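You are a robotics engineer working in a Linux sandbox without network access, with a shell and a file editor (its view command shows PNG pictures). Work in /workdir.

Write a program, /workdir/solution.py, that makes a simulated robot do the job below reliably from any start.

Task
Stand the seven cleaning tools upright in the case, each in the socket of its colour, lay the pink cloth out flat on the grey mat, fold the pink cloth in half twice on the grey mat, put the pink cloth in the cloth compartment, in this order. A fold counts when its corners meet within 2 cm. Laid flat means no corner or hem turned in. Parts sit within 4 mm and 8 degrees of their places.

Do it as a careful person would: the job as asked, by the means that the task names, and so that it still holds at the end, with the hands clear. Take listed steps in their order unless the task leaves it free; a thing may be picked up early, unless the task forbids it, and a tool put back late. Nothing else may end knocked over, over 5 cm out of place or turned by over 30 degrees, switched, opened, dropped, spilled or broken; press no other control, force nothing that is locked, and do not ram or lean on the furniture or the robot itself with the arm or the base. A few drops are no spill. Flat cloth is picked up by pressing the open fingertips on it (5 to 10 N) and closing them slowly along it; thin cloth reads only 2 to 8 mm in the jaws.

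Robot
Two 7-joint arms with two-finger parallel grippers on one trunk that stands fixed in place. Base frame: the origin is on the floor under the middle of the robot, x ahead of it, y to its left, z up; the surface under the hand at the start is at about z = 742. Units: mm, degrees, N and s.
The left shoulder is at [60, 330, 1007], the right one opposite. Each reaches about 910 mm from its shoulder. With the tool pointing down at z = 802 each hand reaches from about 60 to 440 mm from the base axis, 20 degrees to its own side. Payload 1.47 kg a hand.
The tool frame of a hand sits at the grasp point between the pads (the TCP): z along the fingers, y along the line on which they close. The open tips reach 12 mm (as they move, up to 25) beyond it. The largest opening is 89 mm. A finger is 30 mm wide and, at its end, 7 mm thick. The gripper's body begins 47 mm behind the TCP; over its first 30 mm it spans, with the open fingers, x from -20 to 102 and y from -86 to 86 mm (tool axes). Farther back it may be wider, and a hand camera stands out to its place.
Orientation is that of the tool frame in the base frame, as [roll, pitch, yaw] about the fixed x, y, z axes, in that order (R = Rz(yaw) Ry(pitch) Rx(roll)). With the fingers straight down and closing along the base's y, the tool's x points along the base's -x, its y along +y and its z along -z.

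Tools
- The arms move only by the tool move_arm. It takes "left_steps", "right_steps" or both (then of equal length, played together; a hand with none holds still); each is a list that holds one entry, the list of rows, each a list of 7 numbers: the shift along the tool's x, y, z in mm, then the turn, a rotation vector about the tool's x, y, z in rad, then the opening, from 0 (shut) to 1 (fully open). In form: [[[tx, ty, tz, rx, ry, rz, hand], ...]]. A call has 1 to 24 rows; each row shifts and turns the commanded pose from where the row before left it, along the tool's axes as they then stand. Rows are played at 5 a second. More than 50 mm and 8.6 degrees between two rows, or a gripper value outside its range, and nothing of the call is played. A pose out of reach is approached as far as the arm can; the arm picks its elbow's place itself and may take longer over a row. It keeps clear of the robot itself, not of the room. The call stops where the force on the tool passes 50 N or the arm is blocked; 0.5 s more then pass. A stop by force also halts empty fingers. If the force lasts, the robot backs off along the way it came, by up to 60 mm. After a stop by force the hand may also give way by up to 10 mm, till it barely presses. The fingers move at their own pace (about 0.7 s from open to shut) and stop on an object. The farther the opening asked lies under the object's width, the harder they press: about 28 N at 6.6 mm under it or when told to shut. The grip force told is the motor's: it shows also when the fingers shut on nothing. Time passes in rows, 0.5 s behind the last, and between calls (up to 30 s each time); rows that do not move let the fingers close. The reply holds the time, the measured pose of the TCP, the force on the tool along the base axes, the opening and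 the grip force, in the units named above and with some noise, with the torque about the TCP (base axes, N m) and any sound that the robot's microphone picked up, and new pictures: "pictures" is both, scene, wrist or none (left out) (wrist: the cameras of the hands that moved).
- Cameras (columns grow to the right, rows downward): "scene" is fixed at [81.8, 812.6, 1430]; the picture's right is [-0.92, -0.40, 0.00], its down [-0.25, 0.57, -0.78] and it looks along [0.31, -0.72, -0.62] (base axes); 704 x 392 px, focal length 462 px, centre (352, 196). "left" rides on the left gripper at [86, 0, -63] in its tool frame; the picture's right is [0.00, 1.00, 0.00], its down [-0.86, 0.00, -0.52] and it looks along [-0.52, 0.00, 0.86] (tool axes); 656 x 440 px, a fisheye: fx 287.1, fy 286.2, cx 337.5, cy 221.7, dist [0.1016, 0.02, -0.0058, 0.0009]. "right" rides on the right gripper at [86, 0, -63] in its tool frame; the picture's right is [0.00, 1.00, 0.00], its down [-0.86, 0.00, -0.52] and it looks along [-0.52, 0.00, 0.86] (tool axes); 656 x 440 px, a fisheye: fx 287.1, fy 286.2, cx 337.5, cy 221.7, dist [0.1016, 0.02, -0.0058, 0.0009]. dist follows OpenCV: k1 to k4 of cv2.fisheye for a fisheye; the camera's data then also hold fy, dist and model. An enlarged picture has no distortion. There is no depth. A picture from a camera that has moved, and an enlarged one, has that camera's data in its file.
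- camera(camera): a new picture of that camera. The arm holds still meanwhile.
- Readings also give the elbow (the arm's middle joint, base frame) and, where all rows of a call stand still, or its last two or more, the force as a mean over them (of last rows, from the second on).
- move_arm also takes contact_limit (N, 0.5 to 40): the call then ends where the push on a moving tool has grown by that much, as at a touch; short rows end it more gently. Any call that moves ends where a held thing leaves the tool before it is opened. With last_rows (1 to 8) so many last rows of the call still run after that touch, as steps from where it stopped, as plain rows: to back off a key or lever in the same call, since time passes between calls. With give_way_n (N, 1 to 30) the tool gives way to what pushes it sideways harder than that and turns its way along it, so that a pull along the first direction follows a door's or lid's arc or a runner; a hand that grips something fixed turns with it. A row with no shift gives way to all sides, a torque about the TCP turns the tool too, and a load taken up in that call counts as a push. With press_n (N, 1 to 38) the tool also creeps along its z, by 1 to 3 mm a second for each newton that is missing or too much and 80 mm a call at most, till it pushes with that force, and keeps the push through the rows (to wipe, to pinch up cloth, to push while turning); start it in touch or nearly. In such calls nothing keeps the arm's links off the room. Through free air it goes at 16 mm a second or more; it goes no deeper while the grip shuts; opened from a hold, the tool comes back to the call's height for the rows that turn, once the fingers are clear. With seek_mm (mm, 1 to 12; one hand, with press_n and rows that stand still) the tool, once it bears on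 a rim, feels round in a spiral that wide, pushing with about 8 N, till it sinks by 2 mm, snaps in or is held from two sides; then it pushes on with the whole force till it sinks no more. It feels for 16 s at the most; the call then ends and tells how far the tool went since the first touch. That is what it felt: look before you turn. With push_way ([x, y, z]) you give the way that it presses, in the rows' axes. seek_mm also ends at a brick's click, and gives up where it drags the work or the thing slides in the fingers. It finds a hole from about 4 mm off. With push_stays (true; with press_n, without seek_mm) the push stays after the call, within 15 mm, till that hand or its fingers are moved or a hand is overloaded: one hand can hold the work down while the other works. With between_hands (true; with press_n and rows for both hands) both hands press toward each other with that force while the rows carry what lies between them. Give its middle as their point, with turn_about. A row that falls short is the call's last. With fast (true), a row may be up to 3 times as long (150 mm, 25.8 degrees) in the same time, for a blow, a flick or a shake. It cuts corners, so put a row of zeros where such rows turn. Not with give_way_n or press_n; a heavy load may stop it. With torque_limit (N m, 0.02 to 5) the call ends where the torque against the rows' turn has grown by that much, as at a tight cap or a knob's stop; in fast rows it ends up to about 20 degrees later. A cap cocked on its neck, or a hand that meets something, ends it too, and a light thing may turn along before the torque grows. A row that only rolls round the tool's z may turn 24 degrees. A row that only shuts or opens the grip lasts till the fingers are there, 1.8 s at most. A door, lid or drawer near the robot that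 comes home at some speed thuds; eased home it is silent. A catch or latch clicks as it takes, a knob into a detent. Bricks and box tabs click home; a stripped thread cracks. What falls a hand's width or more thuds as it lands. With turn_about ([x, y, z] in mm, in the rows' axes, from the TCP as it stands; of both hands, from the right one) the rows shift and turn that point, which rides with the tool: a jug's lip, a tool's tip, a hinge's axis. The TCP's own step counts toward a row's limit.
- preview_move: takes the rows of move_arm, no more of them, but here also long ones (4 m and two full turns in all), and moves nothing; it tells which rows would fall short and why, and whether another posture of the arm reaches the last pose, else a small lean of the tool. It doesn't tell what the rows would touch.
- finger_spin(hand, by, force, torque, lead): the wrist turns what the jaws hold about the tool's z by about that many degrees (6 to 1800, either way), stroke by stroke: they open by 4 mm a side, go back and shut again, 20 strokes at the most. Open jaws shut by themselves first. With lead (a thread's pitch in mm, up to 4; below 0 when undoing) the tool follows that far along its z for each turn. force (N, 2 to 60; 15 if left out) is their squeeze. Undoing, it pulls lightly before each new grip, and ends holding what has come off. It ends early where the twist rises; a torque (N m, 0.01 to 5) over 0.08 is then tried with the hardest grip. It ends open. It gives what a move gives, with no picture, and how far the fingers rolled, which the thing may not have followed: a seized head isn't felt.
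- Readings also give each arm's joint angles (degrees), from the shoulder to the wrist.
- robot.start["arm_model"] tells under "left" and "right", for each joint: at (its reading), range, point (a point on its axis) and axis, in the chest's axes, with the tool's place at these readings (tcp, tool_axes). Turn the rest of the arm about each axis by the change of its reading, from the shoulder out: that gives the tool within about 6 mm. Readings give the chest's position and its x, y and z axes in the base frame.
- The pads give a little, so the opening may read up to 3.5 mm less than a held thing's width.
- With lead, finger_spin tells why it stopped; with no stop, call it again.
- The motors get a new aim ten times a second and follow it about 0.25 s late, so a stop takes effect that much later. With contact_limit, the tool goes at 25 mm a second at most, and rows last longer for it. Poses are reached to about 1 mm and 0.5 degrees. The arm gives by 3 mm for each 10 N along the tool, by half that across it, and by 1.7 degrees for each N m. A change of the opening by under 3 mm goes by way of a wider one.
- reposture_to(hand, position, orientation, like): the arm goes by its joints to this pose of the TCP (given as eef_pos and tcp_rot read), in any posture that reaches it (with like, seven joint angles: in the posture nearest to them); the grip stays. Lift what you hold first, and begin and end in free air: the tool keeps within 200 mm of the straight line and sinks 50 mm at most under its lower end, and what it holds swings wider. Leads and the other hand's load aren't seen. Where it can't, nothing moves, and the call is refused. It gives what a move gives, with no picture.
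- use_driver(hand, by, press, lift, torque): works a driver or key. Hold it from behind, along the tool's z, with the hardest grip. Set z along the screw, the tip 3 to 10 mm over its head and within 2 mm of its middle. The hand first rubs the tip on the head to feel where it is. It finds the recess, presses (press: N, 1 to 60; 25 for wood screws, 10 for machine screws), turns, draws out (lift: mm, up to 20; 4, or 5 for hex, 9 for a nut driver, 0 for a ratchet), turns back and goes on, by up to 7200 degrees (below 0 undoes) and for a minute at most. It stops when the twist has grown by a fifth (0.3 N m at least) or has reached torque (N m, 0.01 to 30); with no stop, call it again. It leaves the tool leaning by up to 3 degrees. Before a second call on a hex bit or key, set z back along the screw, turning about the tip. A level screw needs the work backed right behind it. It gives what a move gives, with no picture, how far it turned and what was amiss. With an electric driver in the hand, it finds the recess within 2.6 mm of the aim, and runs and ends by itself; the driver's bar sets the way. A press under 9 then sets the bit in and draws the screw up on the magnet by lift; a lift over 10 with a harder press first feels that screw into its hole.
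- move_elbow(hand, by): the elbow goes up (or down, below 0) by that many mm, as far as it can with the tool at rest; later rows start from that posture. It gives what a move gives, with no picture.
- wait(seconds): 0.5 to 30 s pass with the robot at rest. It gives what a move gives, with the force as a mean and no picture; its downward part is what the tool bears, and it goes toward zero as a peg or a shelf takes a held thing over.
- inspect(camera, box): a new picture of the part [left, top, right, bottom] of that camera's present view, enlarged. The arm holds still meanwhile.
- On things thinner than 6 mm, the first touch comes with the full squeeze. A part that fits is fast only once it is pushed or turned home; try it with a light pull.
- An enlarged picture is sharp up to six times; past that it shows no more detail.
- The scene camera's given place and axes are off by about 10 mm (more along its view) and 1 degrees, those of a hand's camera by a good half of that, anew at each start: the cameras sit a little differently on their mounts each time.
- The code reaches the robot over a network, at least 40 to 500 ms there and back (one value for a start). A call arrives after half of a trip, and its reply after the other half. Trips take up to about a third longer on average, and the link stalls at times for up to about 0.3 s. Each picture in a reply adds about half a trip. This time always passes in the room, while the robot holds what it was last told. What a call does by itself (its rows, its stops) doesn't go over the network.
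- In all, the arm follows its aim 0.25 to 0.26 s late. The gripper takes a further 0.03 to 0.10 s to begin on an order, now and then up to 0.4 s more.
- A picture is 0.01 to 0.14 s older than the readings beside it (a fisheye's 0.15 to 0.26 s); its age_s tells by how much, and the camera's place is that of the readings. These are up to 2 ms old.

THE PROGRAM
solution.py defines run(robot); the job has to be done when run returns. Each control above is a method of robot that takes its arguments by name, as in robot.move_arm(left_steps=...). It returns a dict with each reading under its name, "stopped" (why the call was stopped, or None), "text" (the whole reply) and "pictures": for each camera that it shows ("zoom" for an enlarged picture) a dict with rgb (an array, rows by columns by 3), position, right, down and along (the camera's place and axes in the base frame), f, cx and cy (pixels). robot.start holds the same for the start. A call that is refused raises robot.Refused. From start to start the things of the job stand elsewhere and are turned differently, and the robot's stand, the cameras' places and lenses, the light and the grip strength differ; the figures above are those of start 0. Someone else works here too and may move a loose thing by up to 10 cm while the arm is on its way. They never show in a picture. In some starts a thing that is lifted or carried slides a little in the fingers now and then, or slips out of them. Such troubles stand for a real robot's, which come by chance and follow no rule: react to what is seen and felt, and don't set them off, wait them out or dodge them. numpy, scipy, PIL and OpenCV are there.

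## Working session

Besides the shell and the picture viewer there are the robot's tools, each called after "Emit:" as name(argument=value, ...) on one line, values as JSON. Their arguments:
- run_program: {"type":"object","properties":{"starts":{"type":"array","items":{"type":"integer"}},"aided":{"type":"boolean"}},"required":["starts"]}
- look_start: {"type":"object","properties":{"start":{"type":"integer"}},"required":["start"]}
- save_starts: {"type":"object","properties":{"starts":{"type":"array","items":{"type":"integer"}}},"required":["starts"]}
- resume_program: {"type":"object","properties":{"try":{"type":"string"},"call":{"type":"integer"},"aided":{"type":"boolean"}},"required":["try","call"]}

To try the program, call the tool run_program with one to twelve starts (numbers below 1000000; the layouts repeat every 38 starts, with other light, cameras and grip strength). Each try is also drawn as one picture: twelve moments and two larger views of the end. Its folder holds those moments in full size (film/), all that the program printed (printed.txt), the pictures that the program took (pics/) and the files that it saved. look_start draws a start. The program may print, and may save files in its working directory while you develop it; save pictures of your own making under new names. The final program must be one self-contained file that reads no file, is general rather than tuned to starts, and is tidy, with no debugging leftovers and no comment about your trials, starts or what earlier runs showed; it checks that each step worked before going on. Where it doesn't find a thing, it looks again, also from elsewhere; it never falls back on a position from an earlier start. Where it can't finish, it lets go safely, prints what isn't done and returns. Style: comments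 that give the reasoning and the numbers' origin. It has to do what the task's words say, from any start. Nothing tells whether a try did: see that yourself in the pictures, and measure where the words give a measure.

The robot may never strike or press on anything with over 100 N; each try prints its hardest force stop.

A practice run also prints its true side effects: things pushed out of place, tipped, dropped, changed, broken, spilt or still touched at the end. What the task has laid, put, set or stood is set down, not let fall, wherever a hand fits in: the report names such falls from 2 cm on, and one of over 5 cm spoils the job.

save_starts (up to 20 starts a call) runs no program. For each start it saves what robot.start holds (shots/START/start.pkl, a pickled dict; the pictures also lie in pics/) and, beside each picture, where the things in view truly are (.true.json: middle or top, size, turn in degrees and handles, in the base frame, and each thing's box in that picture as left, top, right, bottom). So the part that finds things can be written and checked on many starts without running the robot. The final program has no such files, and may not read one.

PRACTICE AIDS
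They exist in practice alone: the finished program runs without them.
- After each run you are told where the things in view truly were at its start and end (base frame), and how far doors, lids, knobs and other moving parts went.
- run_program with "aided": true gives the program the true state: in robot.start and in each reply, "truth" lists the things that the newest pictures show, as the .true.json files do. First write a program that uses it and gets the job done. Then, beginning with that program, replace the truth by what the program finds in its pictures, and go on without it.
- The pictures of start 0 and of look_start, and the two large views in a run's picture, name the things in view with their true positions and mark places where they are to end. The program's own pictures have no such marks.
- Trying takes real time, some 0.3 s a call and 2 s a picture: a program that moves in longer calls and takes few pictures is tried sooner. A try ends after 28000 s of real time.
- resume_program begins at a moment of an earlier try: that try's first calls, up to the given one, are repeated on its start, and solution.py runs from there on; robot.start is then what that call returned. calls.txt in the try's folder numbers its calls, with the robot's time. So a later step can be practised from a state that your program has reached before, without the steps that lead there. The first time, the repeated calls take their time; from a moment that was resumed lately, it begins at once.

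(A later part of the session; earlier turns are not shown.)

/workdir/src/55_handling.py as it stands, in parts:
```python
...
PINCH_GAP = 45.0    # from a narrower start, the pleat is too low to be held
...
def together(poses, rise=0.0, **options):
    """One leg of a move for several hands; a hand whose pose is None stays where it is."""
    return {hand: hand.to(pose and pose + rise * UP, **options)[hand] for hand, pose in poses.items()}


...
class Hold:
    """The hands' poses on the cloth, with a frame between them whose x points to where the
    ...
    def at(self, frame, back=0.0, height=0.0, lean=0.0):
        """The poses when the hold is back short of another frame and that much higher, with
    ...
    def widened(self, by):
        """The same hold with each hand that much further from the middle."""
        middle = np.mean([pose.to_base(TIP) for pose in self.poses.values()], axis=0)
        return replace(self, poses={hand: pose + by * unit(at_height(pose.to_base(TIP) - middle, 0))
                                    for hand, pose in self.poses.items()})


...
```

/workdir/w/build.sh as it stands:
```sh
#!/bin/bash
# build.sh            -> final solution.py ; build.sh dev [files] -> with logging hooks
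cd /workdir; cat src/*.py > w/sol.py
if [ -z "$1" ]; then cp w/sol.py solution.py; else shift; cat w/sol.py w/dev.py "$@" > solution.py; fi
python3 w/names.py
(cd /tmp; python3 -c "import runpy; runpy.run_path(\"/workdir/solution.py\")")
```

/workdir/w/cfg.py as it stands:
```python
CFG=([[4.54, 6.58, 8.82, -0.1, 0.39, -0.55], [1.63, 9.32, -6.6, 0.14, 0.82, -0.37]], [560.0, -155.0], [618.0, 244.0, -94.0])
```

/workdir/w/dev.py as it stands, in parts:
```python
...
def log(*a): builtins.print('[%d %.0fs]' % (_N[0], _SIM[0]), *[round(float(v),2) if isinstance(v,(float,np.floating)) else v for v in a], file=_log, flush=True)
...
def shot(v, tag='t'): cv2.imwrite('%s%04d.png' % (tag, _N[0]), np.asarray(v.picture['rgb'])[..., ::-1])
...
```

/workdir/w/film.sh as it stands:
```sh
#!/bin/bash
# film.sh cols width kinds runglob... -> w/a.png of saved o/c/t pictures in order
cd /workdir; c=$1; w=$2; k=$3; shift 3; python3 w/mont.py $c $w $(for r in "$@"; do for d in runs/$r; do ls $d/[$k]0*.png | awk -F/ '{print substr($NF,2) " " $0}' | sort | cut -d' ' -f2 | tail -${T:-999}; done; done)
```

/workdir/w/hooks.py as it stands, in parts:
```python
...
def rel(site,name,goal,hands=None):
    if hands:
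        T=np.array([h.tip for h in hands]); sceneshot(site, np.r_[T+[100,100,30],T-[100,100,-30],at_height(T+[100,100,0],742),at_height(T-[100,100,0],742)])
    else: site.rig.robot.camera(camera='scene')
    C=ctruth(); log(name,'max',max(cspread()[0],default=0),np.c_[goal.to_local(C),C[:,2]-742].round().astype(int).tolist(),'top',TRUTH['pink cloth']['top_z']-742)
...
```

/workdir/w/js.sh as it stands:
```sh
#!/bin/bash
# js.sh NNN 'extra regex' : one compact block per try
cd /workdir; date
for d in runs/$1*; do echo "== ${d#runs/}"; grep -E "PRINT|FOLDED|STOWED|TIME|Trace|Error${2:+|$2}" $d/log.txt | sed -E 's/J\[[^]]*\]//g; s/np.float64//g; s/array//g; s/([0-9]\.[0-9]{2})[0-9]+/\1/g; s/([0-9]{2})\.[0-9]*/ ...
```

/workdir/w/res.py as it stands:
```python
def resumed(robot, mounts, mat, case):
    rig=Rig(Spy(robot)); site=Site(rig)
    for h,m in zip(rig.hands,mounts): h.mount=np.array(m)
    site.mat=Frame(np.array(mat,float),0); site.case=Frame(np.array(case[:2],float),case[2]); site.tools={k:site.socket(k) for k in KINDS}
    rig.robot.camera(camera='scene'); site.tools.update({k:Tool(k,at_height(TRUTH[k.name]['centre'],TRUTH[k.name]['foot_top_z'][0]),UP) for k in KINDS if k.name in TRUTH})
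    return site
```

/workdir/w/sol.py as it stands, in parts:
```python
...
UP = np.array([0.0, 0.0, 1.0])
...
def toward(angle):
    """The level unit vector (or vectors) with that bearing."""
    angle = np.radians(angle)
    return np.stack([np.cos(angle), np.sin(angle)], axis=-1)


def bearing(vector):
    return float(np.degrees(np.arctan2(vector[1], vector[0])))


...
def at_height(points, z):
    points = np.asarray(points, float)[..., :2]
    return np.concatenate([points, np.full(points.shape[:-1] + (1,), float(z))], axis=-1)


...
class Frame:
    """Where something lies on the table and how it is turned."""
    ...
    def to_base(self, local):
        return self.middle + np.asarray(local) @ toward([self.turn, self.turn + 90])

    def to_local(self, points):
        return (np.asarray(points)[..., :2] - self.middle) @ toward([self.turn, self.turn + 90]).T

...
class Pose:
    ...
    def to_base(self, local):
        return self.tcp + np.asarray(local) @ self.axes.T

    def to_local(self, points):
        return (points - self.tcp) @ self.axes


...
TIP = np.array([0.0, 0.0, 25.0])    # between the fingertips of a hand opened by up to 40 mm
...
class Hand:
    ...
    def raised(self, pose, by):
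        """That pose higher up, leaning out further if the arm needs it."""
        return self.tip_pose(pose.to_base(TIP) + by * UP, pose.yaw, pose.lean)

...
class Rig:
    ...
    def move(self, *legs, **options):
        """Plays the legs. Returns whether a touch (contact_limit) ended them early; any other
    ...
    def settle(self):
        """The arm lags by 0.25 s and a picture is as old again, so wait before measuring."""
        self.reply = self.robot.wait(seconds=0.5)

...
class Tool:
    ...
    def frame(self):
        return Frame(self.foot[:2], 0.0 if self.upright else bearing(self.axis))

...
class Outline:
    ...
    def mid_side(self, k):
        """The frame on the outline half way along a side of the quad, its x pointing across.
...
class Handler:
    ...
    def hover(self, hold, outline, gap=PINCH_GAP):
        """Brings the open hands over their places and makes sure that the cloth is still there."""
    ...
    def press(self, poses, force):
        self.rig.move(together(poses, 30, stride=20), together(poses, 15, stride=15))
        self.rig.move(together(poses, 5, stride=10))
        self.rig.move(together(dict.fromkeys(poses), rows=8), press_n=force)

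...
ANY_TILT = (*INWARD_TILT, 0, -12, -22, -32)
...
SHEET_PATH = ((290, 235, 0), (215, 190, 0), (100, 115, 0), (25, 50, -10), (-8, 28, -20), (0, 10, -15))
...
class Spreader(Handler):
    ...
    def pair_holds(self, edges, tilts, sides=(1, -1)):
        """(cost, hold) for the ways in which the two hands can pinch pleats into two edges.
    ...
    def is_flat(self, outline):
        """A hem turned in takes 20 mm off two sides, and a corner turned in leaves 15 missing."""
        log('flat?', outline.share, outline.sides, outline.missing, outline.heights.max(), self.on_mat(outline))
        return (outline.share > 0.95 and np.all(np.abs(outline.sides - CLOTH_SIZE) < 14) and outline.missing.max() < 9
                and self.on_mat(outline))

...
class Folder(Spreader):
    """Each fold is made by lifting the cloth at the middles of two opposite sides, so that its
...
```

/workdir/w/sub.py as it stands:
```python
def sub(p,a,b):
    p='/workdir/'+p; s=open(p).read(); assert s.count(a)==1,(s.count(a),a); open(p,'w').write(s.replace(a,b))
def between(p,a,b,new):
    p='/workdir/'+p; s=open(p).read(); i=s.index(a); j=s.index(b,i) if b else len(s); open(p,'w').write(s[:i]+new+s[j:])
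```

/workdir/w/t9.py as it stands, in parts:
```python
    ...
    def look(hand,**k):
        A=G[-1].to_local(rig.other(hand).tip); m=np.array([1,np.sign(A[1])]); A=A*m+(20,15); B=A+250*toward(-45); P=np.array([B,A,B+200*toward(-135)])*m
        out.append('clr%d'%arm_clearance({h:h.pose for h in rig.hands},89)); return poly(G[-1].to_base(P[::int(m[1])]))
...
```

View /workdir/w/a.png

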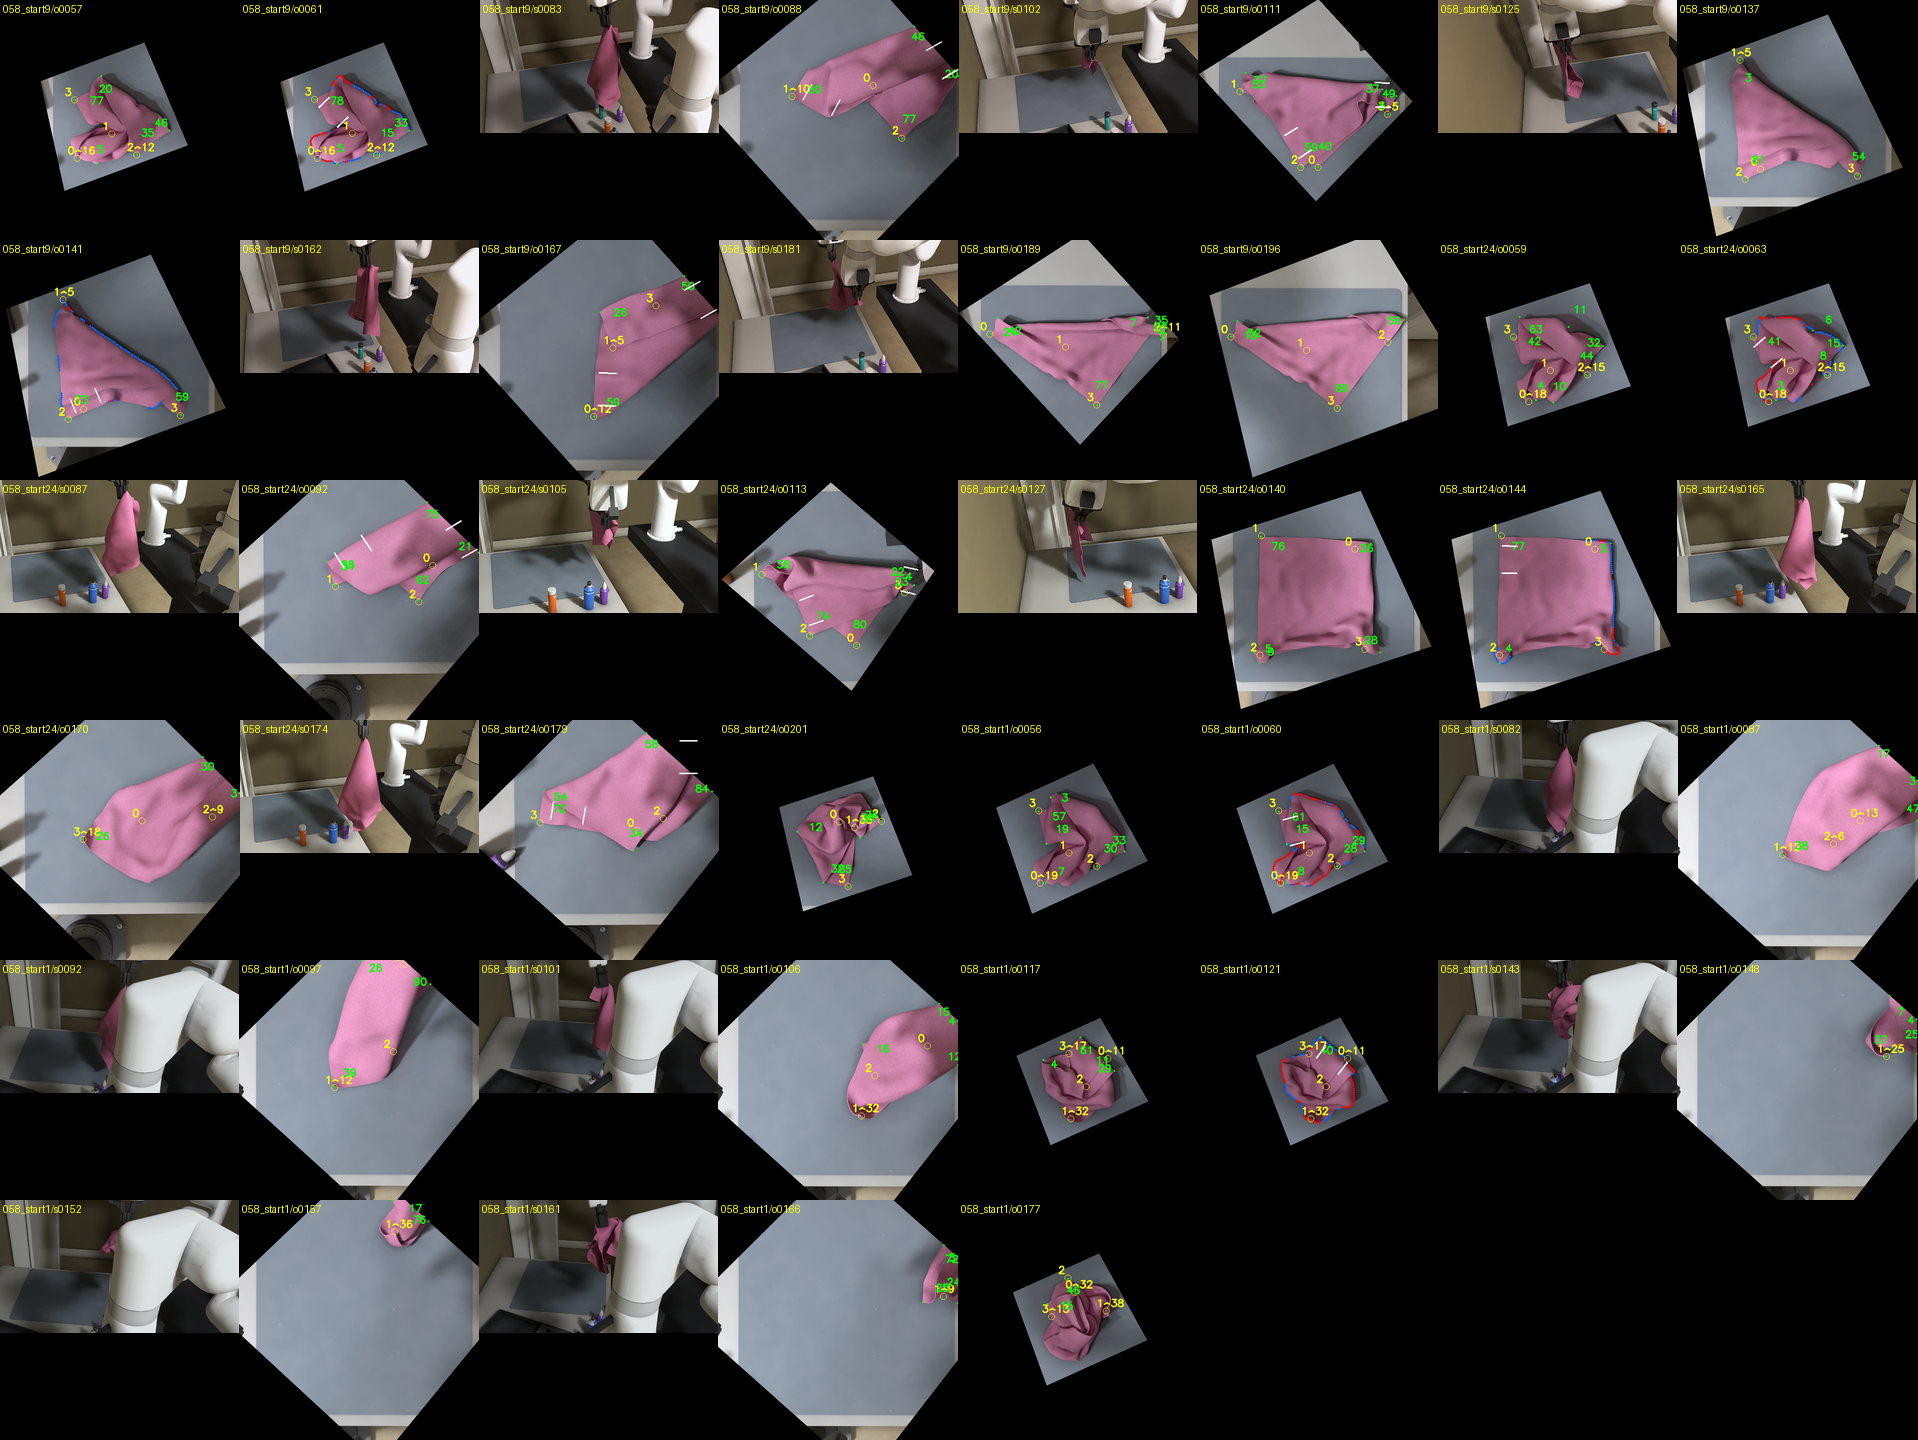

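```bash
cd /workdir && sed -n '/^\[12[2-9] /p;/^\[13[0-1] /p' runs/058_start34/log.txt | sed -E 's/J\[[^]]*\]//g; s/ +/ /g' | cut -c1-200; grep -h "outline area" runs/058_start{7,18,27,34,4}/log.txt | awk '$5>0.8' | cut -c1-60 | uniq -f2; cat > w/exp16.py <<'EOF'
def run(robot):
    site=resumed(robot,*CFG); f=Folder(site); rig=site.rig
    try:
        for h in rig.hands: h.asked_gap=0
        poses={h:h.pose+-235*UP for h in rig.hands}
        tips=[p.to_base(TIP)[:2] for p in poses.values()]
        hold=Hold(Frame(np.mean(tips,0),bearing(tips[0]-tips[1])-90),poses)
        goal=Frame(hold.frame.to_base((-215,0)),hold.frame.turn); log('hold',hold.frame,hold.width)
        S=SHEET_PATH[:3]
        V=[SHEET_PATH,S+((25,50,-30),(-5,35,-45),(0,16,-45),(0,10,-15)),S+((25,80,-20),(-45,60,-30),(-25,32,-30),(0,10,-15)),S+((25,70,-15),(-25,55,-30),(-15,30,-30),(0,10,-15))]
        for i,path in enumerate(V):
            if i: rig.move(together(hold.at(goal,60,120),stride=25),together(hold.at(goal,160,220),stride=25))
            rig.move(*(together(hold.at(goal,*s),stride=20) for s in path[:5])); rig.settle(); shot(rig.right.look(),'p')
            rig.move(*(together(hold.at(goal,*s),stride=10) for s in path[5:])); rig.settle(); shot(rig.right.look(),'p'); rel(site,'STAGE%d'%i,goal,rig.hands)
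        f.unpinch(hold,goal); f.is_flat(f.look())
    except Exception:
        log(traceback.format_exc())
EOF
cd w; python3 - <<'EOF'
from sub import *
between('src/55_handling.py','    def unpinch',None,'''    def draw(self, hands, frame, ahead, apart, gap=None):
        """Draws the cloth that trails from the frame along under the pressing fingers, which
        also move apart so that it is taut between them, and takes the hands off it."""
        rig = self.rig
        ends = Hold(frame, {hand: hand.pose + at_height(-ahead * toward(frame.turn), 0) for hand in hands})
        rig.move(together(ends.widened(apart).poses, gap=gap, stride=5), press_n=5)
        ends = {hand: hand.pose for hand in hands}
        rig.move(together(ends, 20, stride=10), together({hand: hand.raised(pose, 95) for hand, pose in ends.items()}))

    def unpinch(self, hold, goal):
        """Undoes pinches by opening the fingers while they press and draw the cloth on."""
        self.rig.move(together(hold.at(goal, 0, 5), stride=6))
        self.rig.move(together(dict.fromkeys(hold.poses), rows=5), press_n=5)
        self.draw(hold.poses, goal, 65, 8, PINCH_GAP)


''')
EOF
cd ..; python3 w/mkcfg.py 058_start34; w/build.sh dev w/cfg.py w/res.py w/hooks.py w/exp16.py; sed -n 122,125p runs/058_start34/calls.txt
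```

```text
[122 243s] . e_arm 19 {'contact_limit': 2} 8r L [ 649. -32.6 1000.5] F[ 0.2 -1.2 0. ] g2.4/28 R [ 670.8 -260.9 1001.3] F[-0.6 0.9 0.1] g2.3/28 stopped in row 7 (right hand): the force on the tool chan
[123 244s] . e_arm 1 3r L [ 650.4 -34.8 1001.4] F[-1.5 0.2 -0.7] g2.4/28 R [ 669.1 -259.1 1001.4] F[ 0.2 0.4 -0.5] g2.3/28 
[123 244s] taut 245.0 214.26
[124 244s] hang max 0 [[205, -145, 25], [222, 117, 24], [208, 121, 208], [187, -131, 236]] top 247.0
[125 246s] . e_arm 6 7r L [ 720.7 -25. 1001.3] F[-0.1 -0.8 -0.3] g2.4/28 R [ 742.9 -252.3 1001.2] F[-0.1 0.6 0.5] g2.3/28 
[126 252s] . e_arm 23 21r L [443.5 -53.5 775.9] F[-1.2 -0.5 2.9] g2.2/28 R [ 461.9 -279.1 775.8] F[1. 0.4 0.9] g2.3/28 
[127 253s] . e_arm 2 6r L [436.4 -55.1 775.3] F[-3.8 -1.4 8.8] g2.2/28 R [ 455.4 -278.1 773.8] F[-3. -2.3 7.7] g2.3/28 
[128 255s] . e_arm 5 {'press_n': 5} 7r L [436.5 -54.1 775.6] F[-2.2 -2.8 4.6] M[-9 2 -5] rot[12.1 -0. ] g2.2/28 R [ 455.5 -277.9 774.2] F[-1.9 -1.9 2.8] M[-10 3 2] rot[-11.9 0.1] g2.3/28 
[129 258s] . e_arm 10 {'press_n': 5} 11r L [395.3 -55.8 768.9] F[ 2.5 -0.4 4.2] M[12 -3 3] rot[11.7 -0.5] g45.2/0 R [ 412.8 -282.2 769.4] F[2.2 0.1 3.3] M[15 5 -3] rot[-11.9 -0.3] g45.4/2 
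[130 260s] . e_arm 4 4r L [393. -55.2 861.9] F[-0.5 0. 0.5] g44.6/0 R [ 412.7 -283.3 863.3] F[ 0. -0.5 0.1] g45.3/0 
[131 261s] . e_arm 2 2r L [393.1 -53.6 948.6] F[-0.9 -0.1 -0.3] g44.6/0 
[137 282s] outline area 0.98 open 0.96 top 758.0 truth [[702
[178 368s] outline area 0.93 open 0.92 top 763.0 truth [[666
[136 240s] outline area 0.94 open 0.93 top 761.0 truth [[579
[177 312s] outline area 0.94 open 0.92 top 762.0 truth [[548
[218 386s] outline area 0.81 open 0.78 top 766.0 truth [[361
[136 277s] outline area 0.91 open 0.89 top 760.0 truth [[709
[176 359s] outline area 0.93 open 0.92 top 763.0 truth [[722
[136 271s] outline area 0.88 open 0.87 top 764.0 truth [[640
[176 348s] outline area 0.87 open 0.86 top 767.0 truth [[616
[156 290s] outline area 0.93 open 0.92 top 760.0 truth [[478
122 242.8 s move_arm
123 243.8 s move_arm
124 244.1 s inspect
125 246.2 s move_arm
```

Emit:
resume_program(try="058_start34", call=123, aided=true)

```text
start 34: the program ran to its end; ended at 327 s after 49 calls; force stops 0; side effects: none; picture: runs/059_start34/film.png
truly, at the start (base frame, mm): black kit case middle [567.0, 186.0, 755.0], turned 16.0 degrees; blue screen spray middle [556.0, 417.0, 788.0], turned -69.0 degrees; red air duster middle [351.0, 394.0, 792.0], turned -154.0 degrees; purple dropper bottle middle [362.0, 148.0, 779.0], turned -159.0 degrees; yellow keyboard brush middle [412.0, 353.0, 783.0], turned -110.0 degrees; green gel pot middle [449.0, 433.0, 768.0], turned 152.0 degrees; orange swab tube middle [311.0, 117.0, 782.0], turned -117.0 degrees; teal lens pen middle [321.0, 238.0, 778.0], turned 50.0 degrees; pink cloth middle [526.0, -104.0, 762.0], its own corners [[477.0, -30.0, 753.0], [516.0, -92.0, 743.0], [469.0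, -133.0, 754.0], [602.0, -35.0, 743.0]], 26% lying open; grey mat top [510.0, -155.0, 742.0], turned -90.0 degrees; cloth compartment top [619.0, 201.0, 746.0], turned 16.0 degrees
truly, at the end (base frame, mm): black kit case middle [567.0, 186.0, 755.0], turned 16.0 degrees; blue screen spray middle [556.0, 417.0, 788.0], turned -69.0 degrees; red air duster middle [351.0, 394.0, 792.0], turned -154.0 degrees; purple dropper bottle middle [362.0, 148.0, 779.0], turned -159.0 degrees; yellow keyboard brush middle [412.0, 353.0, 783.0], turned -110.0 degrees; green gel pot middle [449.0, 433.0, 768.0], turned 152.0 degrees; orange swab tube middle [311.0, 117.0, 782.0], turned -117.0 degrees; teal lens pen middle [321.0, 238.0, 778.0], turned 50.0 degrees; pink cloth middle [462.0, -167.0, 746.0], its own corners [[596.0, -296.0, 743.0], [575.0, -23.0, 753.0], [348.0, -60.0, 743.0], [376.0, -271.0, 743.0]], 78% lying open; grey mat top [510.0, -155.0, 742.0], turned -90.0 degrees; cloth compartment top [619.0, 201.0, 746.0], turned 16.0 degrees; light switch rocker middle [836.0, -330.0, 1143.0], turned to 7.0 degrees (shut -7.0, open 7.0)
truly, parts that move: light switch rocker turns from -7 (shut) to 7 (open) degrees: 7 at the start, 7 to 7 on the way, 7 at the end
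```

```bash
cd /workdir && w/js.sh 059 'hold|STAGE|flat|outline'; w/film.sh 3 520 spo '059*'
```

```text
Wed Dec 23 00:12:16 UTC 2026
== 059_start34
[4] hold Frame(middle=([660 ,-146]),turn=4.75) 215
[12] STAGE0 max 0 [[191,-140,2],[192,134,10],[-24,133,1],[-25,-122,17]] top 26
[21] STAGE1 max 0 [[189,-139,1],[188,136,10],[-25,134,1],[-22,-120,20]] top 24
[30] STAGE2 max 0 [[145,-140,1],[144,133,10],[-24,134,11],[-25,-120,22]] top 25
[39] STAGE3 max 0 [[164,-141,1],[161,134,10],[-27,133,1],[-24,-119,20]] top 23
[49] outline area 0.8 open 0.78 top 763 truth [[596,-296,743],[575,-23,753],[348,-60,743],[376,-271,743]]
[49] flat? 0.8 [205 276 230 280] [17 0.3 2.2 3] 0 True
```

View /workdir/w/a.png

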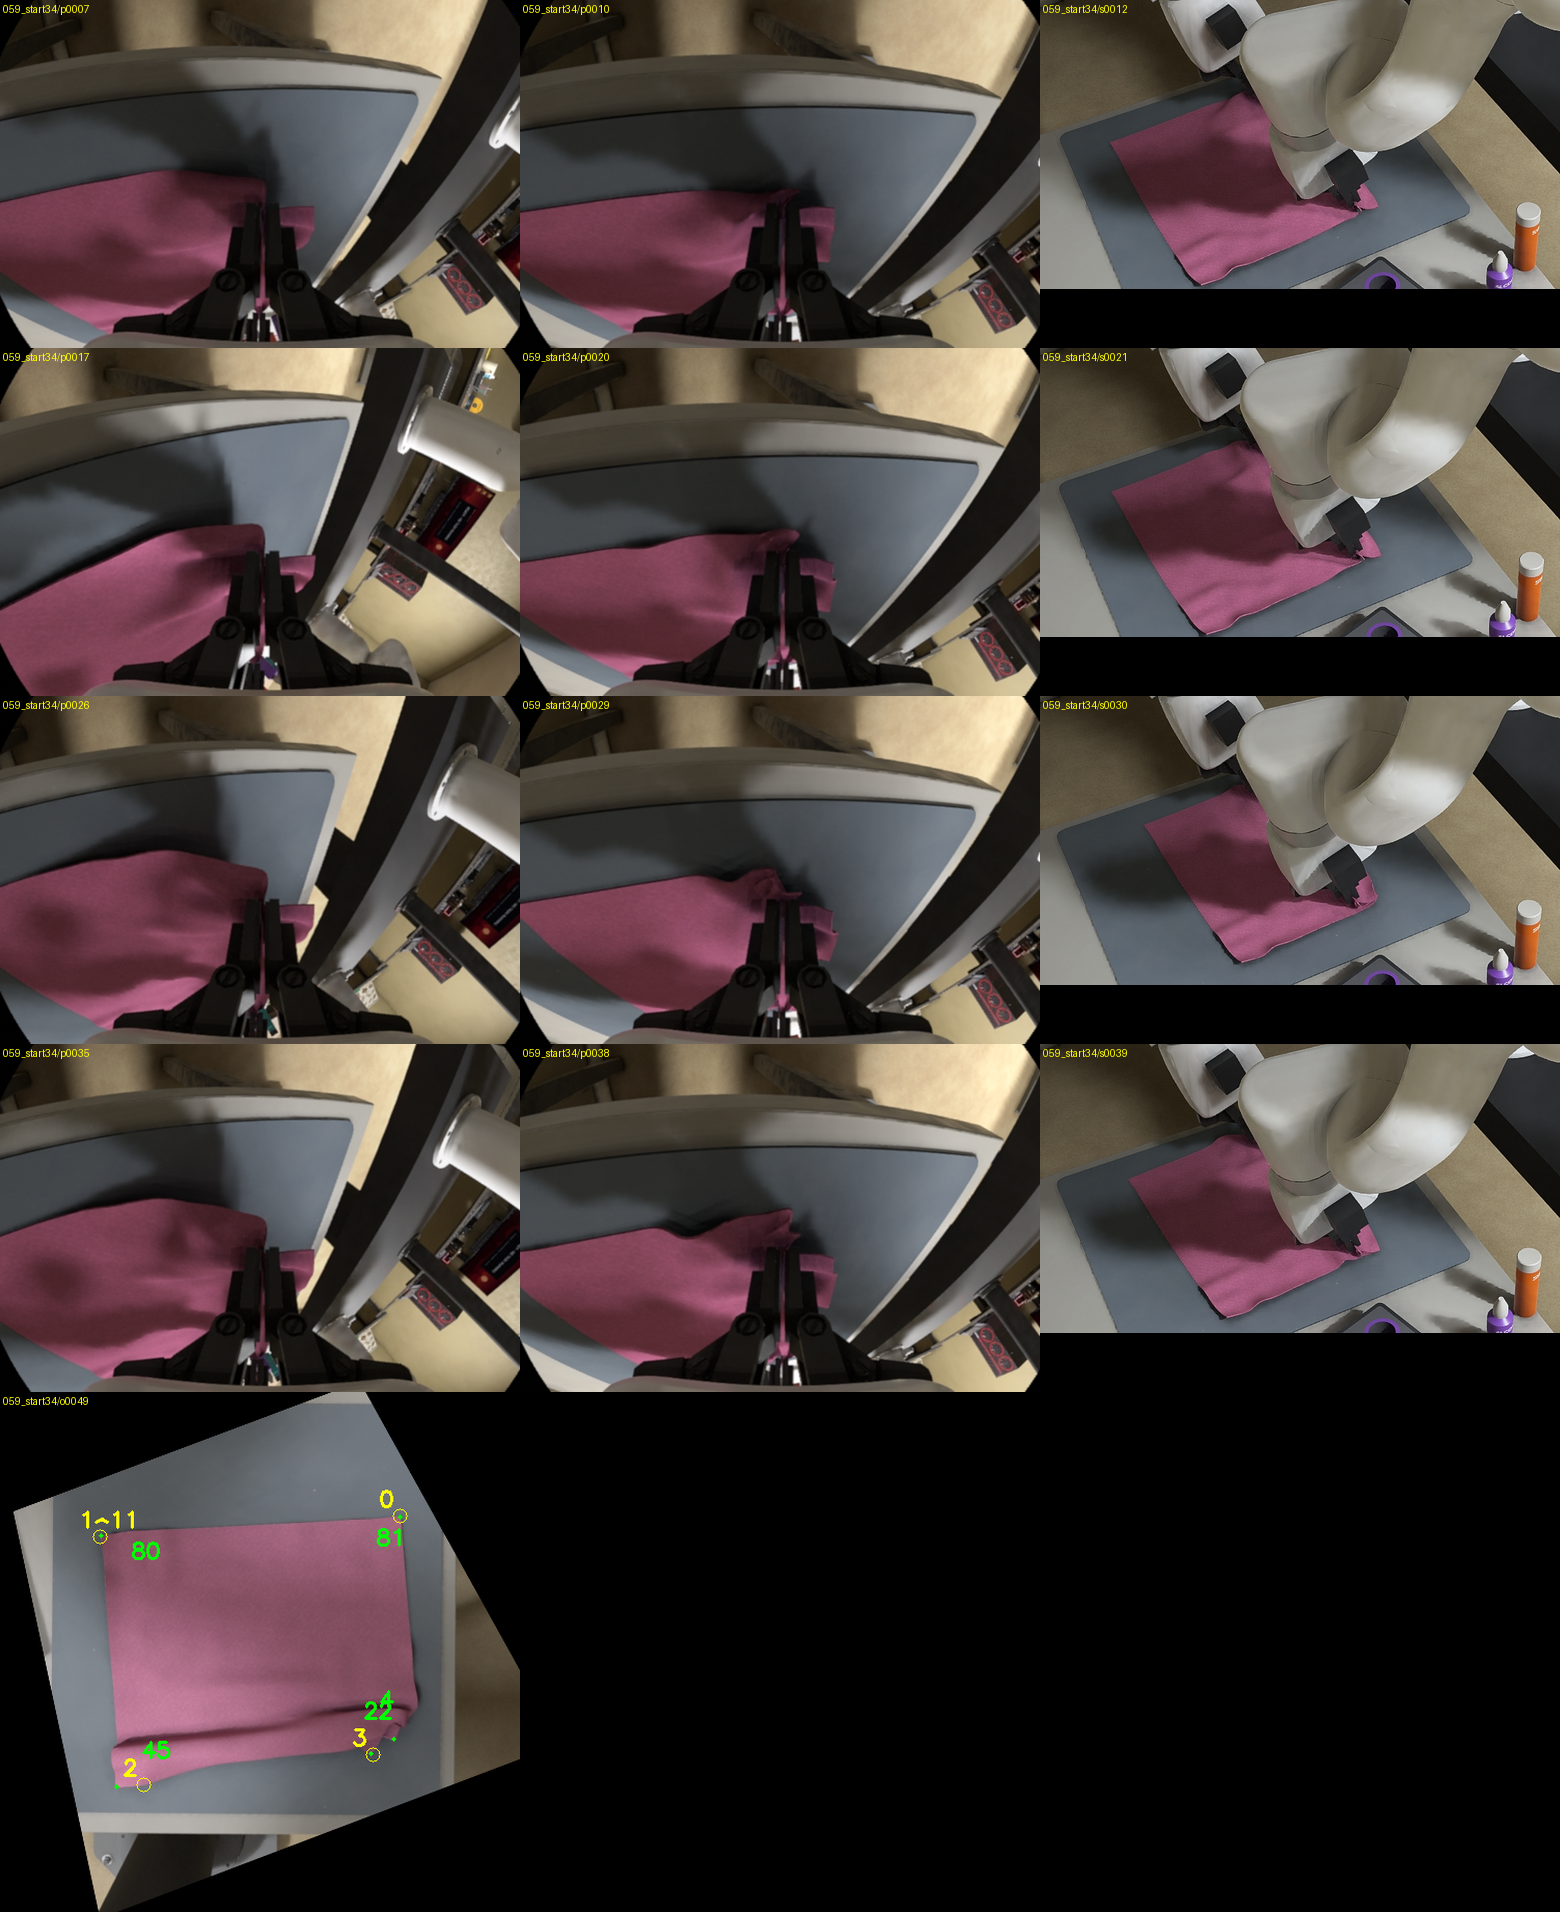

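```bash
cd /workdir; cat > w/exp16.py <<'EOF'
def pull(f,o,turn,spread,ahead,apart,inside=14):
    k=max(range(4),key=lambda k:np.cos(np.radians(o.mid_side(k).turn-turn))); side=o.mid_side(k)
    x,y=side.to_local(o.points).T
    edges=[Frame(side.to_base((x[np.abs(y-s*spread)<2].min()+inside,s*(spread+6))),side.turn-90*s) for s in (1,-1)]
    c,hold=min(f.pair_holds(edges,ANY_TILT,(1,)),key=lambda a:a[0]); log('pull',side.turn,hold.frame.turn)
    f.press(f.hover(hold,o,0),5); f.draw(hold.poses,hold.frame,ahead,apart)
def run(robot):
    site=resumed(robot,*CFG); f=Folder(site); rig=site.rig
    try:
        for h in rig.hands: h.asked_gap=0
        poses={h:h.pose+-235*UP for h in rig.hands}
        tips=[p.to_base(TIP)[:2] for p in poses.values()]
        hold=Hold(Frame(np.mean(tips,0),bearing(tips[0]-tips[1])-90),poses)
        goal=Frame(hold.frame.to_base((-235,0)),hold.frame.turn); log('hold',hold.frame,hold.width)
        rig.move(*(together(hold.at(goal,*s),stride=20) for s in SHEET_PATH[1:]))
        rig.move(together(hold.at(goal, 0, 7), stride=6)); rig.move(together(dict.fromkeys(hold.poses), rows=5), press_n=5)
        f.draw(hold.poses,goal,24,0,50); o=f.look(); f.is_flat(o)
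        pull(f,o,180,100,60,2,20); o=f.look(); f.is_flat(o)
        pull(f,o,0,70,30,2); o=f.look(); f.is_flat(o)
        pull(f,o,0,115,20,6); o=f.look(); f.is_flat(o)
    except Exception:
        log(traceback.format_exc())
EOF
w/build.sh dev w/cfg.py w/res.py w/hooks.py w/exp16.py
```

```text
(no output)
```

Emit:
resume_program(try="058_start34", call=123, aided=true)

```text
start 34: the program ran to its end; ended at 373 s after 67 calls; force stops 0; side effects: none; picture: runs/060_start34/film.png
truly, at the start (base frame, mm): black kit case middle [567.0, 186.0, 755.0], turned 16.0 degrees; blue screen spray middle [556.0, 417.0, 788.0], turned -69.0 degrees; red air duster middle [351.0, 394.0, 792.0], turned -154.0 degrees; purple dropper bottle middle [362.0, 148.0, 779.0], turned -159.0 degrees; yellow keyboard brush middle [412.0, 353.0, 783.0], turned -110.0 degrees; green gel pot middle [449.0, 433.0, 768.0], turned 152.0 degrees; orange swab tube middle [311.0, 117.0, 782.0], turned -117.0 degrees; teal lens pen middle [321.0, 238.0, 778.0], turned 50.0 degrees; pink cloth middle [526.0, -104.0, 762.0], its own corners [[477.0, -30.0, 753.0], [516.0, -92.0, 743.0], [469.0, -133.0, 754.0], [602.0, -35.0, 743.0]], 26% lying open; grey mat top [510.0, -155.0, 742.0], turned -90.0 degrees; cloth compartment top [619.0, 201.0, 746.0], turned 16.0 degrees
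truly, at the end (base frame, mm): black kit case middle [567.0, 186.0, 755.0], turned 16.0 degrees; blue screen spray middle [556.0, 417.0, 788.0], turned -69.0 degrees; red air duster middle [351.0, 394.0, 792.0], turned -154.0 degrees; purple dropper bottle middle [362.0, 148.0, 779.0], turned -159.0 degrees; yellow keyboard brush middle [412.0, 353.0, 783.0], turned -110.0 degrees; green gel pot middle [449.0, 433.0, 768.0], turned 152.0 degrees; orange swab tube middle [311.0, 117.0, 782.0], turned -117.0 degrees; teal lens pen middle [321.0, 238.0, 778.0], turned 50.0 degrees; pink cloth middle [504.0, -159.0, 743.0], its own corners [[650.0, -287.0, 744.0], [631.0, -17.0, 753.0], [359.0, -29.0, 743.0], [376.0, -306.0, 743.0]], 100% lying open; grey mat top [510.0, -155.0, 742.0], turned -90.0 degrees; cloth compartment top [619.0, 201.0, 746.0], turned 16.0 degrees; light switch rocker middle [836.0, -330.0, 1143.0], turned to 7.0 degrees (shut -7.0, open 7.0)
truly, parts that move: light switch rocker turns from -7 (shut) to 7 (open) degrees: 7 at the start, 7 to 7 on the way, 7 at the end
```

```bash
cd /workdir && w/js.sh 060 'pull|flat|outline'; w/film.sh 4 480 o '060*'
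```

```text
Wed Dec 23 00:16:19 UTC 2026
== 060_start34
[15] outline area 0.87 open 0.85 top 770 truth [[629,-290,744],[610,-16,753],[353,-42,743],[408,-289,743]]
[15] flat? 0.87 [230 276 264 259] [8.5 1.9 6.3 1] 0 True
[15] pull -177 182
[32] outline area 1 open 0.98 top 754 truth [[687,-287,744],[667,-16,754],[401,-32,743],[419,-299,743]]
[32] flat? 1 [275 275 278 271] [8.6 0.3 2.7 4.7] 0 True
[32] pull 2.66 2.48
[50] outline area 0.99 open 0.97 top 755 truth [[661,-287,744],[642,-18,753],[377,-31,743],[399,-302,743]]
[50] flat? 0.99 [278 273 277 271] [12 0.7 2.5 6.5] 0 True
[50] pull 2.55 2.54
[67] outline area 1.01 open 1 top 753 truth [[650,-287,744],[631,-17,753],[359,-29,743],[376,-306,743]]
[67] flat? 1.01 [278 272 276 279] [3.8 1.1 2.2 0.7] 0 True
```

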